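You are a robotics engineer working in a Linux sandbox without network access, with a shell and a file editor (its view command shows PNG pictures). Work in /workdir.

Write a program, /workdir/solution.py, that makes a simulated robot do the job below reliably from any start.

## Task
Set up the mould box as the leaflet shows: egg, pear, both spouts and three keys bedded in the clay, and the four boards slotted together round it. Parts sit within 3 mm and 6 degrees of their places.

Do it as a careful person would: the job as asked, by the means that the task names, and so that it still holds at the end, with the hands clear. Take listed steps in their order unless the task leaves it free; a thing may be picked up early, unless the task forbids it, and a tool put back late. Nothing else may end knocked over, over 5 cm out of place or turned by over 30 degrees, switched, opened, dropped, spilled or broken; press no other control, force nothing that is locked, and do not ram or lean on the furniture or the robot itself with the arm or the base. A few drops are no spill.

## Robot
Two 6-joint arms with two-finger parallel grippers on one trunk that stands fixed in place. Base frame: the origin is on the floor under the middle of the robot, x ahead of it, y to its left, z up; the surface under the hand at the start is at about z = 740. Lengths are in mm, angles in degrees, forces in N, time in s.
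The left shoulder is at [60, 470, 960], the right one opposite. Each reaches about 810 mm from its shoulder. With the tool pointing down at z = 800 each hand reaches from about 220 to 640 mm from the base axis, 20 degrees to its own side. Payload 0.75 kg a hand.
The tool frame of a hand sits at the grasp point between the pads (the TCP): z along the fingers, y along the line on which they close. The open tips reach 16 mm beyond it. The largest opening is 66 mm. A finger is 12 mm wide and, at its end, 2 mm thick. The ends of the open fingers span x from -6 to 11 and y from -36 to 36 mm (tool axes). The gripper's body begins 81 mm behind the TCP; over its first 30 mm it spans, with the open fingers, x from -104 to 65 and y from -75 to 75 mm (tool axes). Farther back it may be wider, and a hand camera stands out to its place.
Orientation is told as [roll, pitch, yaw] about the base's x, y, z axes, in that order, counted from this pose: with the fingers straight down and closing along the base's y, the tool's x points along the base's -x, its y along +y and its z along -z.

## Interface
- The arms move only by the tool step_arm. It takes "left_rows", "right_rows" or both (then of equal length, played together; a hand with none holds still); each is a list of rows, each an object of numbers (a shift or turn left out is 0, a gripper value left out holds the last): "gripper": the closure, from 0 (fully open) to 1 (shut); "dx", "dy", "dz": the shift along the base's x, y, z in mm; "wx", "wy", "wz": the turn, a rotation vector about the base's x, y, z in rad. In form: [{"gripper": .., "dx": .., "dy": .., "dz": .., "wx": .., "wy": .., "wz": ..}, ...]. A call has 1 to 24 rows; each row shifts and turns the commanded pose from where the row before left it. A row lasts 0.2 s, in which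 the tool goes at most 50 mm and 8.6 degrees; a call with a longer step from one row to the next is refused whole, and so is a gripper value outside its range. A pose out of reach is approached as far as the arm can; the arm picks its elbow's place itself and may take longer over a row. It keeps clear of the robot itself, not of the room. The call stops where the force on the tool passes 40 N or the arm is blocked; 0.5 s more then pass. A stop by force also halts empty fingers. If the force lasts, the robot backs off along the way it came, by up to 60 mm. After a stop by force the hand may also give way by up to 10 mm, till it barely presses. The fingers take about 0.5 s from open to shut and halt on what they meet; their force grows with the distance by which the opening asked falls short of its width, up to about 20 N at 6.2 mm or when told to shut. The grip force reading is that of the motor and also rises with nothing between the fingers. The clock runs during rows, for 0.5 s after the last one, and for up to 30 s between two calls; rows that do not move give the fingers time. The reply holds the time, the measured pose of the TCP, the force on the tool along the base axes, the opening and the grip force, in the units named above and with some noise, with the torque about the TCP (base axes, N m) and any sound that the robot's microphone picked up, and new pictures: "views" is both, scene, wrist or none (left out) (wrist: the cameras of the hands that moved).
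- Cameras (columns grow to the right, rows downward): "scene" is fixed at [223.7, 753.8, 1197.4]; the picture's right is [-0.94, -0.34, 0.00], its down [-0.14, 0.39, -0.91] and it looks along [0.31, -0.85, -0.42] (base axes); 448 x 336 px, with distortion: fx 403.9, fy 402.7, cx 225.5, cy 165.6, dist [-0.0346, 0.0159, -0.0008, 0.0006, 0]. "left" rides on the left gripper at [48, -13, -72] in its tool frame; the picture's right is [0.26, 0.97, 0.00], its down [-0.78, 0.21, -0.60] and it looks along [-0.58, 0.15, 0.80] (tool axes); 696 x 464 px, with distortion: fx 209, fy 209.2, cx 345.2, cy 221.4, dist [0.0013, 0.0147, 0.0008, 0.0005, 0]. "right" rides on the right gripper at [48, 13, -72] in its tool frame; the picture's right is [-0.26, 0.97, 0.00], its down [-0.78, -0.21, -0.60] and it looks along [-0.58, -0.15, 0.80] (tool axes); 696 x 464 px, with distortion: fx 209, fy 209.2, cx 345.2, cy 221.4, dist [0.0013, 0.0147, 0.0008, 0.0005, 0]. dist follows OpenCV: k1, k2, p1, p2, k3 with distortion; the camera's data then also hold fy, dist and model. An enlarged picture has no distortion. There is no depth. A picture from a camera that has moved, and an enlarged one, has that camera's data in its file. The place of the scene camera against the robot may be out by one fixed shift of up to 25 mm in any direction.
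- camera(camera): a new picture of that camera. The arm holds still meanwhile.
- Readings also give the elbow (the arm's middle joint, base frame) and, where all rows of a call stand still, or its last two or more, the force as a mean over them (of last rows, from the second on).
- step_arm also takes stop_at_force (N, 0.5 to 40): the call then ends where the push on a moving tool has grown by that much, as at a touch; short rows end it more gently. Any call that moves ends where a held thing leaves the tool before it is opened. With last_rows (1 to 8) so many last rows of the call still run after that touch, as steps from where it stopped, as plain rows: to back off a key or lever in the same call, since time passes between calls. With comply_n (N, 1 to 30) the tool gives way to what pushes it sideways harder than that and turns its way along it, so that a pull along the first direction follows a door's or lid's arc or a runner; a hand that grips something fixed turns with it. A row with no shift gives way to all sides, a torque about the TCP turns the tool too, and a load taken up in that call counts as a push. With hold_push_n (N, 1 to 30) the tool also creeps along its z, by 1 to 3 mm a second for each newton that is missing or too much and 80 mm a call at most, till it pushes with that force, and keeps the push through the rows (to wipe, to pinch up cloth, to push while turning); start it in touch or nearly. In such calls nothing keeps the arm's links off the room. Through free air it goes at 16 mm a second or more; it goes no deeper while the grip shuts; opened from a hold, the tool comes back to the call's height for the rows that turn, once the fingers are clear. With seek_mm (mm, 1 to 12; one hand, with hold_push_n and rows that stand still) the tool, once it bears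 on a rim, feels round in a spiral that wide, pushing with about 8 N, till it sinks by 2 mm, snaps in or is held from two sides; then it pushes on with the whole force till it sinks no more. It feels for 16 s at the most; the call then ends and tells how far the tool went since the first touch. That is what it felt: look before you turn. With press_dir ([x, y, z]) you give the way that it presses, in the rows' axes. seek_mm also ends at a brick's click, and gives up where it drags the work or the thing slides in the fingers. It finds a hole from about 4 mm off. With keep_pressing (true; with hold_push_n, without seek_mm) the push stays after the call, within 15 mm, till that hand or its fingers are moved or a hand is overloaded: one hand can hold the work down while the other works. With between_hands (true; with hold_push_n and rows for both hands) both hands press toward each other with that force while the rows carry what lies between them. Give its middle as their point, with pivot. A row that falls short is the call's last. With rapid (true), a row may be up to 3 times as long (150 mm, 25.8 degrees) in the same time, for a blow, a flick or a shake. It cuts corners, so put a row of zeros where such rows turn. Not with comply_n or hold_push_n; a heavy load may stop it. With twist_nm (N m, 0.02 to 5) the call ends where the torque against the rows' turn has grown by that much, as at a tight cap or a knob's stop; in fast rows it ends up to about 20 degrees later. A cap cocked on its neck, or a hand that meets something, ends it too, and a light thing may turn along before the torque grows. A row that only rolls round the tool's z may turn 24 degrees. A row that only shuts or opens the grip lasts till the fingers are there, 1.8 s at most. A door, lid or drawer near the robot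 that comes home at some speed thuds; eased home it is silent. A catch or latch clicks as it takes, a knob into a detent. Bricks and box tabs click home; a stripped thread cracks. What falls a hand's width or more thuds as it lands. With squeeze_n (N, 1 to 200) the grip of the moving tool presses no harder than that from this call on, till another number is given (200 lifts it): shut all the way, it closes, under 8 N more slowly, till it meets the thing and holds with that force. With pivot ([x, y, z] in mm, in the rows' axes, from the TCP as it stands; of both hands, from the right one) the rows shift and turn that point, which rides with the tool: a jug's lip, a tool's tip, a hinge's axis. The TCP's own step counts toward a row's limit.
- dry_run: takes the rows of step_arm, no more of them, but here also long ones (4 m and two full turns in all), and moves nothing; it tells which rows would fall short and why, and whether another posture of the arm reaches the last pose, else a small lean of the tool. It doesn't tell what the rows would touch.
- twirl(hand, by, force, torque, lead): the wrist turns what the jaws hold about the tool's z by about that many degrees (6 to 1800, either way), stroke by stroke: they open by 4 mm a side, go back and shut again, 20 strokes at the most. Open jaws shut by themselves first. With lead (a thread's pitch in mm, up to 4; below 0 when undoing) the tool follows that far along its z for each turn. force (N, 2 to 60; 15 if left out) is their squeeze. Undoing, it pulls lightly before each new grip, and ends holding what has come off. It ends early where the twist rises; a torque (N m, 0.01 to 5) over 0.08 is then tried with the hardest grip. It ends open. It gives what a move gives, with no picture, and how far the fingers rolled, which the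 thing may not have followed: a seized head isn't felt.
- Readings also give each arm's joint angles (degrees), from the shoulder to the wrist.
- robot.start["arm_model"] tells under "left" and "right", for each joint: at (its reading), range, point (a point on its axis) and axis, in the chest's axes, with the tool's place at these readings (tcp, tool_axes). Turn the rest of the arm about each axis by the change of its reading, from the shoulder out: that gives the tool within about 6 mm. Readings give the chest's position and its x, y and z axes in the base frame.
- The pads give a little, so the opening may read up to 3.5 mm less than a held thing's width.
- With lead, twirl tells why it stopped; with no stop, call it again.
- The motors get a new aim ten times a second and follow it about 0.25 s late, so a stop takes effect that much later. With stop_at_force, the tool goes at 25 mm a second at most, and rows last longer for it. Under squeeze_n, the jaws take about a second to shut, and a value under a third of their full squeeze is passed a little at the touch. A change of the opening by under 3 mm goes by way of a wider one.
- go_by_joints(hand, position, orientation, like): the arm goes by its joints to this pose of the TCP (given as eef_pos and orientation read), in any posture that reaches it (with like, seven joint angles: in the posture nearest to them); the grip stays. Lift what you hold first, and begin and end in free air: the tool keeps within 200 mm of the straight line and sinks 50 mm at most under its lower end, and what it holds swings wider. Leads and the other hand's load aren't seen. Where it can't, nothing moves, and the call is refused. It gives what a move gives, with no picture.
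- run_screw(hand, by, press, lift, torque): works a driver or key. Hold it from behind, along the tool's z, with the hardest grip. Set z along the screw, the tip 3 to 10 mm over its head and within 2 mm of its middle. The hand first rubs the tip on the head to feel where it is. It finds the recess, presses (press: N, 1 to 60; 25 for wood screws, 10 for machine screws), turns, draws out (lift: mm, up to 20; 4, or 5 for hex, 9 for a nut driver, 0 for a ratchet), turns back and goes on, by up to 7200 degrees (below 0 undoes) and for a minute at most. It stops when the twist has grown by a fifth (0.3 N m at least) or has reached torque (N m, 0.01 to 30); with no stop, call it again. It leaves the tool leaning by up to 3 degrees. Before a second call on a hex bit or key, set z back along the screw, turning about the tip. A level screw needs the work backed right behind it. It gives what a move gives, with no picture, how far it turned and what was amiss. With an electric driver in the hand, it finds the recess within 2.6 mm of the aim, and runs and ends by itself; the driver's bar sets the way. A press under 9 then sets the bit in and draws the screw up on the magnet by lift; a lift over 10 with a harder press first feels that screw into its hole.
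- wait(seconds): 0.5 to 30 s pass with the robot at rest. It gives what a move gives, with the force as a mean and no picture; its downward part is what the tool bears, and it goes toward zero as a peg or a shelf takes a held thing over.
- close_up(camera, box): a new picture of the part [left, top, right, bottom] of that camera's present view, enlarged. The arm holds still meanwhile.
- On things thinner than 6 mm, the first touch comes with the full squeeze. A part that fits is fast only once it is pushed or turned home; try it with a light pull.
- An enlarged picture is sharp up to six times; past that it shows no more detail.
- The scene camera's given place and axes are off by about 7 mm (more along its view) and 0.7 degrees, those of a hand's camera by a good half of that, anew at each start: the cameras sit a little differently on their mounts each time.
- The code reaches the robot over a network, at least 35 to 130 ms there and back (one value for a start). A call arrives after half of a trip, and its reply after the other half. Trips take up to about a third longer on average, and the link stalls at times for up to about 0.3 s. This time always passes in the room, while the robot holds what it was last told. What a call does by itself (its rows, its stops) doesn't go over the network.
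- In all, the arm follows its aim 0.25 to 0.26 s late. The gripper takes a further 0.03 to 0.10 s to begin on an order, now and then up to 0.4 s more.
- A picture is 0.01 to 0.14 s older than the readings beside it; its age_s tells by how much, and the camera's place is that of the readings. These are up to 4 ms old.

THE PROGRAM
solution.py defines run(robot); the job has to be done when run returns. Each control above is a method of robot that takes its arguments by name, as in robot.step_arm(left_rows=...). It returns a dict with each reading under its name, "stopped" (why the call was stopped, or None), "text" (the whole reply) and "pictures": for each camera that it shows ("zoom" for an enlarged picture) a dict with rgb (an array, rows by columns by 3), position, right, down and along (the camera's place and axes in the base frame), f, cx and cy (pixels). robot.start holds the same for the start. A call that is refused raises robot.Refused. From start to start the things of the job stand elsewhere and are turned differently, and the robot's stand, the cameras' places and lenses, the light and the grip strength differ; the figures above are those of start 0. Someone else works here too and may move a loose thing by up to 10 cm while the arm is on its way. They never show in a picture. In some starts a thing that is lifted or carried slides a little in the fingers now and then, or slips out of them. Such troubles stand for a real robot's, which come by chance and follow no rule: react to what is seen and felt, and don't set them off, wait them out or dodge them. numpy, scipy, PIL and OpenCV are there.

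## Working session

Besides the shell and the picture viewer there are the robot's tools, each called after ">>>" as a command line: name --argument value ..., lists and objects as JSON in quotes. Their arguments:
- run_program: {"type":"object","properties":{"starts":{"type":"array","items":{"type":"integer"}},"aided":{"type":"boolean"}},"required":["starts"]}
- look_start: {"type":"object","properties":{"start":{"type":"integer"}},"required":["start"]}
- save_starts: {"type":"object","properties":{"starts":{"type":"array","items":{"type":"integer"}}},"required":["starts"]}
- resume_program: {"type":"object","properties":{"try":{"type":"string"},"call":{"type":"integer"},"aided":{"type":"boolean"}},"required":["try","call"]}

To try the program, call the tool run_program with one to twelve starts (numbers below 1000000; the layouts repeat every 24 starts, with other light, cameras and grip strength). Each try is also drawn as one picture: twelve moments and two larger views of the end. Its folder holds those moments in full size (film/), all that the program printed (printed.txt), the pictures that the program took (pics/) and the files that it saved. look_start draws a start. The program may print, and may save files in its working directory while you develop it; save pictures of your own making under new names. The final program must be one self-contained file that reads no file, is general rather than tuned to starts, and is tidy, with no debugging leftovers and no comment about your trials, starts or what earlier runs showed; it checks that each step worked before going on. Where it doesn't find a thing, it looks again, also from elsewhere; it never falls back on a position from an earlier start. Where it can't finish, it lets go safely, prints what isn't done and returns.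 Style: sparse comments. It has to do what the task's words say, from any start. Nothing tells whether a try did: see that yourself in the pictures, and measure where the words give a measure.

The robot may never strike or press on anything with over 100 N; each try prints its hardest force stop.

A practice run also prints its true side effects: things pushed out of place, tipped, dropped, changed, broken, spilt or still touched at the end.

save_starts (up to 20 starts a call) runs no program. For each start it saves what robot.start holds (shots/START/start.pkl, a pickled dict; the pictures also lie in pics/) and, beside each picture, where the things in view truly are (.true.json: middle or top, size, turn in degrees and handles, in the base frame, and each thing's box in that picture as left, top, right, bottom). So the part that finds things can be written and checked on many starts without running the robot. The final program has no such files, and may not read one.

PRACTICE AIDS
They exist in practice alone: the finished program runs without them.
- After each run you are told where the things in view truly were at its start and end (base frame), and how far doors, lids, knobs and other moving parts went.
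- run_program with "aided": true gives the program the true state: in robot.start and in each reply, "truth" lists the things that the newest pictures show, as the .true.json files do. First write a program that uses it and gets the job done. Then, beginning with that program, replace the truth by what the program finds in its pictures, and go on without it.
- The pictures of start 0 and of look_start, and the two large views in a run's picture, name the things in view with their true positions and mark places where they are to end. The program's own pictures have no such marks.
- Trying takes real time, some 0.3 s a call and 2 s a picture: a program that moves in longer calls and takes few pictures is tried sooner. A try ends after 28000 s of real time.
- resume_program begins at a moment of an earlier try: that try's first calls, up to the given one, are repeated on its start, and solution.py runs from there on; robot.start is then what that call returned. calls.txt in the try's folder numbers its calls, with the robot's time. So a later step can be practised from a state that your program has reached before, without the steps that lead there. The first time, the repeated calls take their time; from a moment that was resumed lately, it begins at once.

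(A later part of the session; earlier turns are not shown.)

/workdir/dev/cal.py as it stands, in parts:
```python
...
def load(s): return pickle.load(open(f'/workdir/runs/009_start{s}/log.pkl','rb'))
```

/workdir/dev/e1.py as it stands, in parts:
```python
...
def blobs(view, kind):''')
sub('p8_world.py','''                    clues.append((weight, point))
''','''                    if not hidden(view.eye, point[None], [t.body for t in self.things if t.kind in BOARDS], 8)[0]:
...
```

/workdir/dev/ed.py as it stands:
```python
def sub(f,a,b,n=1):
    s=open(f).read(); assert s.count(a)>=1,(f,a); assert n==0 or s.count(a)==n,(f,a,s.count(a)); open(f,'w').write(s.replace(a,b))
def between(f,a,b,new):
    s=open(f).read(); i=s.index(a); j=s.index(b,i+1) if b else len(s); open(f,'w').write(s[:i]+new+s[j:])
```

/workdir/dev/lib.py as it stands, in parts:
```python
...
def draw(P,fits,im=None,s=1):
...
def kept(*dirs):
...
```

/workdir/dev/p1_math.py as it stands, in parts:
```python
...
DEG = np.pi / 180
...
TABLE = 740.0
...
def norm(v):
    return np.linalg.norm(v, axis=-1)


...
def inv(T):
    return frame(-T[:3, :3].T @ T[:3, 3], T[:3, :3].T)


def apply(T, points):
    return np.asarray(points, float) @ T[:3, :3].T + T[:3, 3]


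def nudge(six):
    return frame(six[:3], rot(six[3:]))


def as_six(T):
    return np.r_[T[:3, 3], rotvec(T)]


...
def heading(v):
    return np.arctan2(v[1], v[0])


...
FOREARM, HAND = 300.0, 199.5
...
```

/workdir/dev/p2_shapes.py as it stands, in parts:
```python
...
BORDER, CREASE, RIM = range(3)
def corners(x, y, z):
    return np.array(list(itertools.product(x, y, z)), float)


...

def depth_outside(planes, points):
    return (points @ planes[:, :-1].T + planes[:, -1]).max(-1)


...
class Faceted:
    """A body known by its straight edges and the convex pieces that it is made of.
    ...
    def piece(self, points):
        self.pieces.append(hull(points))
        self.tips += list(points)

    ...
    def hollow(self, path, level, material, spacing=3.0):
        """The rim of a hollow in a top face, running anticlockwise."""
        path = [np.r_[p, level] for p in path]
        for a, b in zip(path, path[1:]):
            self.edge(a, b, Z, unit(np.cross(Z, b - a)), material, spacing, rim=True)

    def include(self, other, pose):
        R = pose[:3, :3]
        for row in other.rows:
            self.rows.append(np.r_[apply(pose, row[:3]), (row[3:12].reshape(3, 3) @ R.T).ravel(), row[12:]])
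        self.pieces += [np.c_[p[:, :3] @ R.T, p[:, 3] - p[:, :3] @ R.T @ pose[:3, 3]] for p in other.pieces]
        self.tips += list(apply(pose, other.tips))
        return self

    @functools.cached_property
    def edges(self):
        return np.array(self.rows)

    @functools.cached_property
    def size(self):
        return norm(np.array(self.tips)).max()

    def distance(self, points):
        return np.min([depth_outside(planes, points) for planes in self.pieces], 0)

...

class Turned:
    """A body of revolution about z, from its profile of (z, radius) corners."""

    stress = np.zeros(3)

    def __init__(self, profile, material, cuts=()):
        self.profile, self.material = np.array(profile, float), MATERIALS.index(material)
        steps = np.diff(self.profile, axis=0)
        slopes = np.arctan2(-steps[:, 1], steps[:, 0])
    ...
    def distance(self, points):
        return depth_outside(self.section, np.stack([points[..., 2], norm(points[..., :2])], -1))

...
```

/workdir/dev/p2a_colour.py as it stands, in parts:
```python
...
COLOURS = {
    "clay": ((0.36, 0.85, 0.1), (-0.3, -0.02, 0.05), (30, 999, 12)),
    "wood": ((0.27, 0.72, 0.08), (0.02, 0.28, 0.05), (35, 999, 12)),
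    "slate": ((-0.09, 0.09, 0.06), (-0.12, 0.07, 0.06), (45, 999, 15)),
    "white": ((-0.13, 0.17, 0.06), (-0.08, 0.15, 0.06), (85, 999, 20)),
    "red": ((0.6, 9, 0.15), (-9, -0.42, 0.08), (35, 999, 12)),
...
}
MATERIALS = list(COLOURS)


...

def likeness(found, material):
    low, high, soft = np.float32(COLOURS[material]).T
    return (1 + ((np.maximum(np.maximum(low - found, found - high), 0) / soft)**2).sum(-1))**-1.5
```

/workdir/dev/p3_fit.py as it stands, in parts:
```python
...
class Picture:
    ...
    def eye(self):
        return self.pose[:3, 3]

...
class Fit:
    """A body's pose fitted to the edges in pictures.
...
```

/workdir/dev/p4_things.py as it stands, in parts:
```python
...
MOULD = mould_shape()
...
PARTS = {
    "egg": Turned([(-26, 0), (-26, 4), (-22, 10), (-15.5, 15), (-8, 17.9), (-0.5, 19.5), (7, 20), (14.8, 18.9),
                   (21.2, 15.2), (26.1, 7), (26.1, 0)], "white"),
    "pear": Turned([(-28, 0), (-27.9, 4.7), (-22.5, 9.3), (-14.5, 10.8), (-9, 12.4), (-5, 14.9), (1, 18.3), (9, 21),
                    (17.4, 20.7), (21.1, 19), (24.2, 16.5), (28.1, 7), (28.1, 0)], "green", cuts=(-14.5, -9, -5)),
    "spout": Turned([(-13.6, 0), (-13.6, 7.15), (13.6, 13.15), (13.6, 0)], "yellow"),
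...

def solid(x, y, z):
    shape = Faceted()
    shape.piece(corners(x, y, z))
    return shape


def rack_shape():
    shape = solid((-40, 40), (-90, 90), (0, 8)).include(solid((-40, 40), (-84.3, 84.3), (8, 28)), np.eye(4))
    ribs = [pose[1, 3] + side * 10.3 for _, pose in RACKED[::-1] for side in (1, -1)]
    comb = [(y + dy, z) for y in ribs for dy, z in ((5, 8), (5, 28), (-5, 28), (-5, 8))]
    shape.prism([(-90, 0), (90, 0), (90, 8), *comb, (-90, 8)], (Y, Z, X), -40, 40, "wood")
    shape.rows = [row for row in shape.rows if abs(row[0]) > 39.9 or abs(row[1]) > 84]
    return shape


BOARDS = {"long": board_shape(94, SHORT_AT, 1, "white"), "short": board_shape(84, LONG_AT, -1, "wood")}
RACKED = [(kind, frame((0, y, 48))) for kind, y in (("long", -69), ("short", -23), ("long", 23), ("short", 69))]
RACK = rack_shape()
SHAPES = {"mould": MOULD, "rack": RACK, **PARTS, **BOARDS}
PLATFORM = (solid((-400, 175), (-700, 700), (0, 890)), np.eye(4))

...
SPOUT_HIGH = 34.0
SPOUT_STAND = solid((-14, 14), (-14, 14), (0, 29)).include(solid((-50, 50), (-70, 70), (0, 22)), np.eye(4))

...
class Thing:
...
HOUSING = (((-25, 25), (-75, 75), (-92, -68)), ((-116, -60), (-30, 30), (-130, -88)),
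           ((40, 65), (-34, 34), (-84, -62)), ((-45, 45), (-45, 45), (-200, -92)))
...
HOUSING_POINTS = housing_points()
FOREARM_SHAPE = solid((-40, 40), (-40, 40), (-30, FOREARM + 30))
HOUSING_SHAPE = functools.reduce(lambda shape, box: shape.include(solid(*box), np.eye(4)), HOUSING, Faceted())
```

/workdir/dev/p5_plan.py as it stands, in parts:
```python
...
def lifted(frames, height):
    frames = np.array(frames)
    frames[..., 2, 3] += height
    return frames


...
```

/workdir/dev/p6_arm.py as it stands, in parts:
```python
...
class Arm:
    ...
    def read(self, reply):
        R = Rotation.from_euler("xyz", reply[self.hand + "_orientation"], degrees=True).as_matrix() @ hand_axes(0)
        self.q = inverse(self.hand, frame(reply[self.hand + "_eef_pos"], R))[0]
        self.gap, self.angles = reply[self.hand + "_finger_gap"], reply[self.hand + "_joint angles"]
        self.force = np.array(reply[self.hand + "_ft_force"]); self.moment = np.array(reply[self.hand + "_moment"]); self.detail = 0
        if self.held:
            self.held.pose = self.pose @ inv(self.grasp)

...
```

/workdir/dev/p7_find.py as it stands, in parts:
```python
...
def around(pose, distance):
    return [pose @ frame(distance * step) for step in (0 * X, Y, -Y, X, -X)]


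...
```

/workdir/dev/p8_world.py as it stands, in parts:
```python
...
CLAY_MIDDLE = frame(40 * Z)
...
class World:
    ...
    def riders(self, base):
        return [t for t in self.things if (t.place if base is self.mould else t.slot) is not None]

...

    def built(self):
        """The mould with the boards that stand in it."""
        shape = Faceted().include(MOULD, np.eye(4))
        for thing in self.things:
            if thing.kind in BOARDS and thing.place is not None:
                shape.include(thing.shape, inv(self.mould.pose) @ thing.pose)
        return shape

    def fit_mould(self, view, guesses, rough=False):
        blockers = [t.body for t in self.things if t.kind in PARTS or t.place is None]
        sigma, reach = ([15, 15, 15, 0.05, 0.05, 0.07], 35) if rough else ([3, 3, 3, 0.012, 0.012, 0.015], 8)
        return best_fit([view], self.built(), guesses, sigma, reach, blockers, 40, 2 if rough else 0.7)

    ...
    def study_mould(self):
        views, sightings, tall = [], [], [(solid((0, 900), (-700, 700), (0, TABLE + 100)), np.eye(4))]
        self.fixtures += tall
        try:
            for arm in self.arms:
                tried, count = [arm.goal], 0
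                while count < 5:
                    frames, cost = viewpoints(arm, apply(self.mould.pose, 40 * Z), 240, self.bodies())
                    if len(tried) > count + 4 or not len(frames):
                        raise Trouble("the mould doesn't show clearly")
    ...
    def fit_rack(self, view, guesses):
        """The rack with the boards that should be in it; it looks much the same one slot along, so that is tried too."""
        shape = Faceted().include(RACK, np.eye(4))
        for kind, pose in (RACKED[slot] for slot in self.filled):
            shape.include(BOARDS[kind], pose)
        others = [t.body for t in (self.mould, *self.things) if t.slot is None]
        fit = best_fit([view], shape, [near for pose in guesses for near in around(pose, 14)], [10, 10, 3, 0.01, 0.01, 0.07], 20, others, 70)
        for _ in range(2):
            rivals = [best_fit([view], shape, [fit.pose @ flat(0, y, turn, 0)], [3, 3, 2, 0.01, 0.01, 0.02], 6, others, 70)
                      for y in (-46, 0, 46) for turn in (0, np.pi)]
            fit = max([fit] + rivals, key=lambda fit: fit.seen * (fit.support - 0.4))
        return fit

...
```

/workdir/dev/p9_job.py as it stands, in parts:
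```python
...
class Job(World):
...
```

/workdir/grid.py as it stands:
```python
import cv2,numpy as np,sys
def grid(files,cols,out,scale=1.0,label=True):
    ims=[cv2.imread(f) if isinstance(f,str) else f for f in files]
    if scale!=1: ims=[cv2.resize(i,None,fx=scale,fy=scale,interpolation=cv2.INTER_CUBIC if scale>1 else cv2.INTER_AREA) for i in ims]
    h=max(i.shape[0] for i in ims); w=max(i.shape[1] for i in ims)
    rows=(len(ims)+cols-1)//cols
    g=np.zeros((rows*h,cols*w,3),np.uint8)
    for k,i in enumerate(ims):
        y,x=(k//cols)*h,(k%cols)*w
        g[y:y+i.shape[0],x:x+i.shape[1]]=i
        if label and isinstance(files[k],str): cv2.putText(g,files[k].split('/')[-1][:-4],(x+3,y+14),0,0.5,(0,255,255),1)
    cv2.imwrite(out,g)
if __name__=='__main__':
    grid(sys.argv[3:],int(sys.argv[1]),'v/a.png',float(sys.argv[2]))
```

```bash
cd /workdir/dev; cp -r ../dev ../dev_bak2; cat > off.py <<'EOF'
from lib import *
import io,types
for _p in ('p8_world','p9_job'):
    exec(compile(open(f'/workdir/dev/{_p}.py').read(),_p,'exec'))
def log(*a): print(*a)
class Upk(pickle.Unpickler):
    def persistent_load(s, k):
        return None if k == "ROBOT" else globals()[k[6:]] if k[:5] == "class" else {**SHAPES, "stand": SPOUT_STAND, "platform": PLATFORM[0]}[k[6:]]
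    def find_class(s,m,n):
        return globals()[n] if m in ('<run_path>','__main__') else super().find_class(m,n)
def state(d,k): return Upk(open(f'/workdir/runs/{d}/state_{k}.pkl','rb')).load()[0]
def tool(T): return "at %s lean %.0f to %.0f camx %.0f" % (T[:3, 3], np.arccos(-T[2, 2]) / DEG, heading(T[:3, 2]) / DEG, heading(T[:3, 0]) / DEG)
def six(T): return as_six(T) / [1, 1, 1, DEG, DEG, DEG]
def world(mould,things):
    w=Job.__new__(Job); w.mould=Thing('mould',mould); w.rack=None; w.arms=[]; w.fixtures=[PLATFORM]; w.things=[]
    for k,p,pl in things:
        t=Thing(k,p); t.place=pl; t.seated=pl is not None; w.things.append(t)
    return w
RUNS=['025_start%d'%s for s in (25,26,30,37,41,42,46,47)]
EOF
cat > t_sup.py <<'EOF'
from off import *
res={}
for d,what,kind,n,views,pose,mould,things in kept(*RUNS):
    if kind in BOARDS: continue
    others=[(MOULD,lifted(mould,-1))]+[(SHAPES[k],p) for k,p,pl in things if norm(p[:3,3]-pose[:3,3])>8]
    f=Fit(views[:1],SHAPES[kind],pose,[2,2,2,.03,.03,.03],5,others)
    res.setdefault((what,kind),[]).append(f.support)
for k,v in sorted(res.items()): print(k,len(v),np.percentile(v,[0,10,25,50]))
EOF
python3 t_sup.py; python3 - <<'EOF'
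from ed import *
sub('p2a_colour.py','''    low, high, soft = np.float32(COLOURS[material]).T
''','''    low, high, soft = np.float32(COLOURS[material]).T
    if material not in NEUTRAL:
        fading = np.minimum(1 + (42 / (found[..., 2:] + 1))**3, 3.5)
        found = np.concatenate([found[..., :2] * fading, found[..., 2:]], -1)
''')
sub('p2a_colour.py','''MATERIALS = list(COLOURS)
''','''MATERIALS, NEUTRAL = list(COLOURS), ("slate", "white", "black")
''')
sub('p2a_colour.py','''def likeness(found, material):
''','''def likeness(found, material):
    """How well tones suit a material, allowing for how colours fade in deep shade."""
''')
EOF
echo; python3 t_sup.py
```

```text
('held', 'egg') 26 [0.78 0.8  0.89 0.93]
('held', 'key') 61 [0.79 0.9  0.96 0.98]
('held', 'pear') 32 [0.52 0.63 0.72 0.81]
('held', 'spout') 50 [0.62 0.73 0.79 0.86]
('set', 'egg') 15 [0.88 0.9  0.95 0.98]
('set', 'key') 33 [0.96 0.98 1.   1.  ]
('set', 'pear') 15 [0.74 0.76 0.82 0.84]
('set', 'spout') 46 [0.8  0.88 0.95 0.98]

('held', 'egg') 26 [0.78 0.8  0.89 0.93]
('held', 'key') 61 [0.84 0.9  0.92 0.95]
('held', 'pear') 32 [0.78 0.8  0.85 0.91]
('held', 'spout') 50 [0.72 0.81 0.85 0.91]
('set', 'egg') 15 [0.88 0.9  0.95 0.98]
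('set', 'key') 33 [0.96 0.97 0.99 1.  ]
('set', 'pear') 15 [0.72 0.79 0.82 0.86]
('set', 'spout') 46 [0.83 0.89 0.96 0.98]
```

```bash
cd /workdir/dev; cat > t_built.py <<'EOF'
from off import *
ims=[]; out=[]
for d,what,kind,n,views,pose,mould,things in kept(*RUNS):
    if kind not in BOARDS or what!='held' or len(views)<2: continue
    w=world(mould,things)
    row=[]
    for i,v in enumerate(views):
        t0=time.time(); f=w.fit_mould(v,around(mould,4)); 
        row.append('%.2f %4.0f %s'%(f.support,f.seen,six(inv(mould@CLAY_MIDDLE)@f.pose@CLAY_MIDDLE).round(1)))
        if (d[-2:],n) in (('26',583),('26',664),('47',503),('26',530)) or len(sys.argv)>1 and n%7==0: ims.append(draw(v,[f]))
    print(d[-2:],n,kind,*row,'%.2f'%(time.time()-t0))
grid(ims[:6],3,'../v/a.png',0.9)
EOF
python3 t_built.py > /tmp/before.txt; python3 - <<'EOF'
from ed import *
s=open('p2_shapes.py').read()
s=s.replace('''class Turned:''','''class Group:
    """Bodies, each a (shape, pose), that are fitted as one. A rim doesn't count where a body fills its hollow."""

    stress = np.zeros(3)

    def __init__(self, members):
        self.members = members
        self.pieces = [moved_planes(planes, pose) for shape, pose in members for planes in shape.pieces]

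    def outline(self, eye):
        found = []
        for shape, pose in self.members:
            points, normals, *rest = shape.outline(apply(inv(pose), eye))
            found.append((apply(pose, points), normals @ pose[:3, :3].T, *rest))
        points, _, _, kind, _ = found = [np.concatenate(column) for column in zip(*found)]
        keep = kind != RIM
        keep[~keep] = np.all([shape.distance(apply(inv(pose), points[~keep])) > 5 for shape, pose in self.members[1:]], 0)
        return [column[keep] for column in found]


class Turned:''')
s=s.replace('''def depth_outside(''','''def moved_planes(planes, pose):
    return planes @ inv(pose)


def depth_outside(''')
s=s.replace("moved_planes(planes, pose) for shape, pose in members","planes @ inv(pose) for shape, pose in members").replace('''def moved_planes(planes, pose):
    return planes @ inv(pose)


''','')
between_=s[s.index("    def include(self, other, pose):"):s.index("    @functools.cached_property\n    def edges")]
s=s.replace(between_,'')
open('p2_shapes.py','w').write(s)
sub('p4_things.py','''def solid(x, y, z):
    shape = Faceted()
    shape.piece(corners(x, y, z))
    return shape
''','''def solid(*boxes):
    shape = Faceted()
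    for box in boxes:
        shape.piece(corners(*box))
    return shape
''')
sub('p4_things.py','solid((-40, 40), (-90, 90), (0, 8)).include(solid((-40, 40), (-84.3, 84.3), (8, 28)), np.eye(4))','solid(((-40, 40), (-90, 90), (0, 8)), ((-40, 40), (-84.3, 84.3), (8, 28)))')
sub('p4_things.py','solid((-400, 175), (-700, 700), (0, 890))','solid(((-400, 175), (-700, 700), (0, 890)))')
sub('p4_things.py','solid((-14, 14), (-14, 14), (0, 29)).include(solid((-50, 50), (-70, 70), (0, 22)), np.eye(4))','solid(((-14, 14), (-14, 14), (0, 29)), ((-50, 50), (-70, 70), (0, 22)))')
sub('p4_things.py','solid((-40, 40), (-40, 40), (-30, FOREARM + 30))','solid(((-40, 40), (-40, 40), (-30, FOREARM + 30)))')
sub('p4_things.py','functools.reduce(lambda shape, box: shape.include(solid(*box), np.eye(4)), HOUSING, Faceted())','solid(*HOUSING)')
sub('p8_world.py','solid((0, 900), (-700, 700), (0, TABLE + 100))','solid(((0, 900), (-700, 700), (0, TABLE + 100)))')
between('p8_world.py','    def built(self):','    def fit_mould','''    def built(self):
        """The mould with what is known to sit in it."""
        return Group([(MOULD, np.eye(4))] + [(t.shape, inv(self.mould.pose) @ t.pose) for t in self.riders(self.mould) if t.seated])

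''')
sub('p8_world.py','blockers = [t.body for t in self.things if t.kind in PARTS or t.place is None]','blockers = [t.body for t in self.things if not t.seated]')
sub('p8_world.py','''        shape = Faceted().include(RACK, np.eye(4))
        for kind, pose in (RACKED[slot] for slot in self.filled):
            shape.include(BOARDS[kind], pose)
''','''        shape = Group([(RACK, np.eye(4))] + [(BOARDS[RACKED[slot][0]], RACKED[slot][1]) for slot in self.filled])
''')
EOF
grep -n "include\|solid(" p*.py | cut -c1-120; python3 t_built.py > /tmp/after.txt; paste -d'\n' /tmp/before.txt /tmp/after.txt | sed 's/  */ /g' | awk 'NR%6==1||NR%6==2'
```

```text
p4_things.py:67:def solid(*boxes):
p4_things.py:75:    shape = solid(((-40, 40), (-90, 90), (0, 8)), ((-40, 40), (-84.3, 84.3), (8, 28)))
p4_things.py:87:PLATFORM = (solid(((-400, 175), (-700, 700), (0, 890))), np.eye(4))
p4_things.py:100:SPOUT_STAND = solid(((-14, 14), (-14, 14), (0, 29)), ((-50, 50), (-70, 70), (0, 22)))
p4_things.py:168:FOREARM_SHAPE = solid(((-40, 40), (-40, 40), (-30, FOREARM + 30)))
p4_things.py:169:HOUSING_SHAPE = solid(*HOUSING)
p8_world.py:122:        views, sightings, tall = [], [], [(solid(((0, 900), (-700, 700), (0, TABLE + 100))), np.eye(4))]
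25 463 long 0.97 865 [ 0.1 0.1 0.7 -0.4 -0.9 -0.1] 0.90 1449 [ 0. -0.1 0.9 -0.3 -0.9 0. ] 0.07
25 463 long 0.97 997 [-0.5 -0. 1.1 -0.1 -1.2 0.1] 0.84 1786 [-0.2 -0.5 1.1 -0.4 -0.9 -0.1] 0.17
25 518 long 0.91 990 [-0. 0.1 2.2 0.8 0.4 -0.1] 0.79 1727 [ 0. -0. 2.2 0.9 0.5 -0. ] 0.12
25 518 long 0.91 1127 [-0.3 -0.6 2.6 1.3 0.5 0.2] 0.82 2059 [-0.1 0.1 2.4 0.8 0.5 -0.1] 0.14
26 434 long 0.99 1129 [-0. 0. 0.4 -0. -0.5 -0. ] 0.96 1363 [-0. 0. 0.5 0. -0.5 0. ] 0.09
26 434 long 0.99 1226 [-0.1 -0.1 0.7 0.3 -0.6 -0. ] 0.94 1663 [-0.1 -0.3 0.6 -0. -0.6 -0. ] 0.16
26 493 long 0.93 1192 [ 0. -0. 1.8 0.9 0.5 0. ] 0.77 1723 [-0. 0.1 1.8 0.9 0.5 -0. ] 0.08
26 493 long 0.93 1264 [ 0. -0.2 1.8 0.9 0.4 0.1] 0.79 2048 [-0.1 0. 1.9 0.8 0.5 -0. ] 0.13
26 533 short 0.73 805 [ 0.1 -0.1 1.6 -0.1 -0.2 -0. ] 0.75 2344 [ 0. -0. 1.7 -0.1 -0.2 -0. ] 0.12
26 533 short 0.77 885 [-0.6 -0.6 0.5 -0.2 0.1 -0.1] 0.75 2694 [-0. -0.1 1.6 -0.2 -0.3 0. ] 0.17
26 583 short 0.64 1488 [-0. 0. 1.3 -0.6 0.9 0. ] 0.65 2427 [ 0.3 0. 1.5 -0.4 0.4 -0. ] 0.62
26 583 short 0.67 1684 [-0.1 -0.1 1.3 -0.7 0.8 -0. ] 0.64 2501 [ 0.2 0.2 0.6 -0.5 1.1 0. ] 0.78
26 609 short 0.63 1454 [-0. 0. -0. -0.4 -0.1 0. ] 0.68 2421 [-0. 0. -0.1 -0.4 -0. 0. ] 0.53
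26 609 short 0.67 1705 [-0. -0.1 -0. -0.4 -0.3 -0. ] 0.69 2512 [-0.1 0. -0.4 -0.4 0.2 0. ] 0.80
26 632 short 0.62 1500 [-0. -0. -0.3 -0.8 -0.4 -0. ] 0.69 2436 [-0. 0. -0.3 -0.8 -0.3 -0. ] 0.75
26 632 short 0.67 1758 [ 0. -0.1 -0.4 -0.8 -0.5 -0. ] 0.68 2530 [ 0.1 0. -0.6 -0.8 -0.4 -0. ] 1.19
47 434 long 0.96 1055 [0. 0. 0.9 0.2 0.1 0. ] 0.98 1415 [ 0.1 -0. 1.2 0.3 0.1 -0. ] 0.10
47 434 long 0.96 1267 [-0. 0.1 1. 0.2 0.1 0. ] 0.93 1739 [-0. 0. 0.9 0.2 0.2 0. ] 0.12
47 473 long 0.91 972 [ 0. 0. 1.1 0.7 0.7 -0. ] 0.80 1918 [ 0. -0. 1.1 0.7 0.7 -0. ] 0.12
47 473 long 0.87 1132 [-0.3 -0.5 1.5 1. 0.9 0.1] 0.79 1984 [-0. 0.1 1. 0.7 0.7 0. ] 0.11
47 511 short 0.78 865 [ 0.4 0.1 1.5 -0.4 -0.4 0. ] 0.74 2092 [ 0. -0. 1.2 -0.2 -0.3 -0. ] 0.17
47 511 short 0.80 938 [-0.4 -0.4 0.1 -0.1 -0.1 -0.1] 0.73 2395 [ 0.2 -0.1 0.7 -0.3 -0.3 -0. ] 0.17
```

```bash
cd /workdir/dev; cat > t_built2.py <<'EOF'
from off import *
ims=[]
for d,what,kind,n,views,pose,mould,things in kept('025_start26'):
    if n not in (583,): continue
    w=world(mould,things); v=views[0]
    print([(k,six(inv(mould)@p).round(1)) for k,p,pl in things if k in BOARDS and pl])
    fits=[]
    rng=np.random.default_rng(1)
    for i in range(30):
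        g=mould@CLAY_MIDDLE@nudge(rng.normal(size=6)*[4,4,5,.015,.015,.01]*(i>0))@inv(CLAY_MIDDLE)
        fits.append(Fit([v],w.built(),g,[5,5,5,.03,.03,.02],8,[t.body for t in w.things if not t.seated],g@CLAY_MIDDLE))
    f0=w.fit_mould(v,[mould]); fits.sort(key=lambda f:-f.support)
    for f in fits[:6]: print('%.2f'%f.support,six(inv(mould@CLAY_MIDDLE)@f.pose@CLAY_MIDDLE))
    ims=[draw(v,[f],s=3)[:800,300:1250] for f in (f0,fits[0])]
grid(ims,2,'../v/a.png',1)
EOF
python3 t_built2.py
```

```text
[('long', array([-2.3, 63.4, 58. ,  0. ,  0. ,  0. ])), ('short', array([73.5, -0.3, 58. ,  0. ,  0. , 90. ])), ('long', array([  0.2, -63.4,  58. ,   0. ,   0. ,   0. ]))]
0.67 [-0.09 -0.11  1.31 -0.66  0.79 -0.02]
0.67 [-0.08 -0.11  1.3  -0.66  0.78 -0.02]
0.67 [-0.09 -0.11  1.32 -0.66  0.8  -0.03]
0.67 [-0.09 -0.11  1.32 -0.66  0.8  -0.03]
0.67 [-0.09 -0.11  1.32 -0.66  0.78 -0.03]
0.67 [-0.09 -0.11  1.31 -0.66  0.8  -0.03]
```

View /workdir/v/a.png

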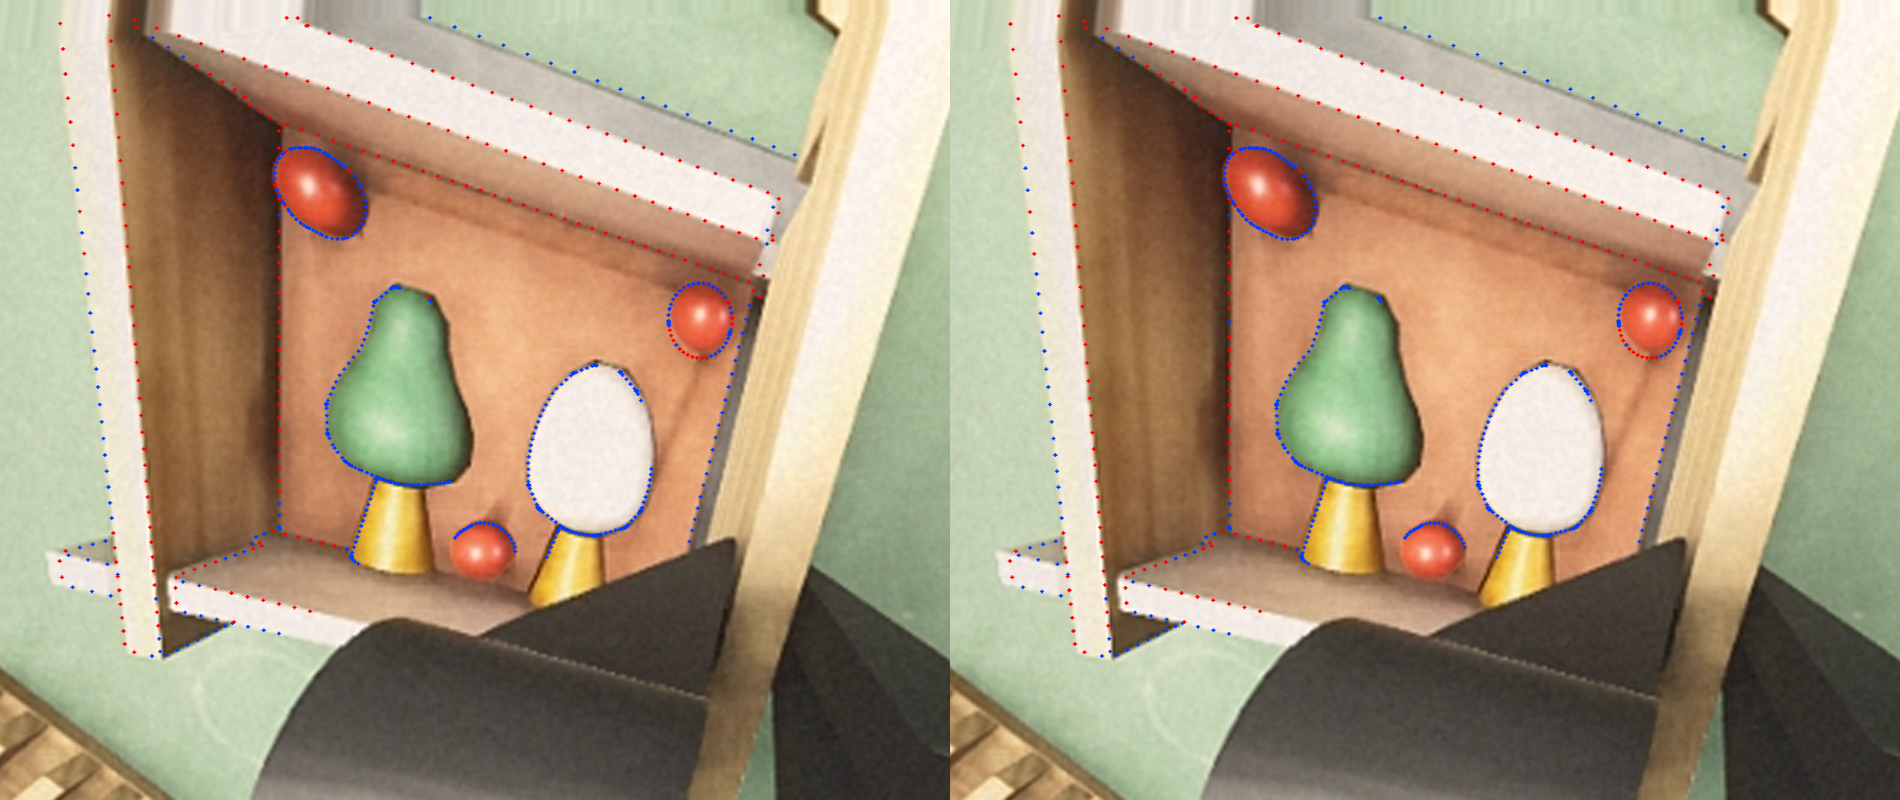

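```bash
cd /workdir/runs/025_start26; sed -n '585,590p' calls.txt | cut -c1-200; python3 - <<'EOF'
import json,glob
for f in sorted(glob.glob('pics/*zoom.json')):
    n=int(f[5:8])
    if n>570:
        j=json.load(open(f)); print(n,j['position'],j['along'])
EOF
```

```text
585 975.4 s step_arm
586 976.9 s step_arm
587 978.5 s step_arm
588 980.1 s step_arm
589 981.6 s step_arm
590 982.8 s step_arm
578 [171.8, -71.1, 1086.9] [0.7184, 0.1533, -0.6785]
583 [172.0, -70.0, 1087.7] [0.7193, 0.1556, -0.6771]
600 [171.8, -69.0, 1087.9] [0.7199, 0.1571, -0.6761]
620 [161.0, -235.4, 1061.0] [0.5783, 0.5026, -0.6426]
627 [160.1, -235.7, 1059.5] [0.5756, 0.5011, -0.6463]
635 [159.6, -236.0, 1058.6] [0.5742, 0.4996, -0.6487]
646 [159.3, -235.9, 1058.1] [0.5732, 0.4988, -0.6501]
649 [159.2, -235.9, 1058.1] [0.5731, 0.4986, -0.6503]
662 [159.1, -235.6, 1057.8] [0.5727, 0.4982, -0.651]
665 [159.1, -235.6, 1057.8] [0.5727, 0.4981, -0.6511]
677 [159.0, -235.5, 1057.7] [0.5725, 0.4978, -0.6514]
685 [159.0, -235.4, 1057.7] [0.5725, 0.4977, -0.6516]
703 [159.0, -235.4, 1057.6] [0.5724, 0.4975, -0.6518]
718 [161.9, -236.6, 1061.4] [0.5726, 0.5025, -0.6478]
```

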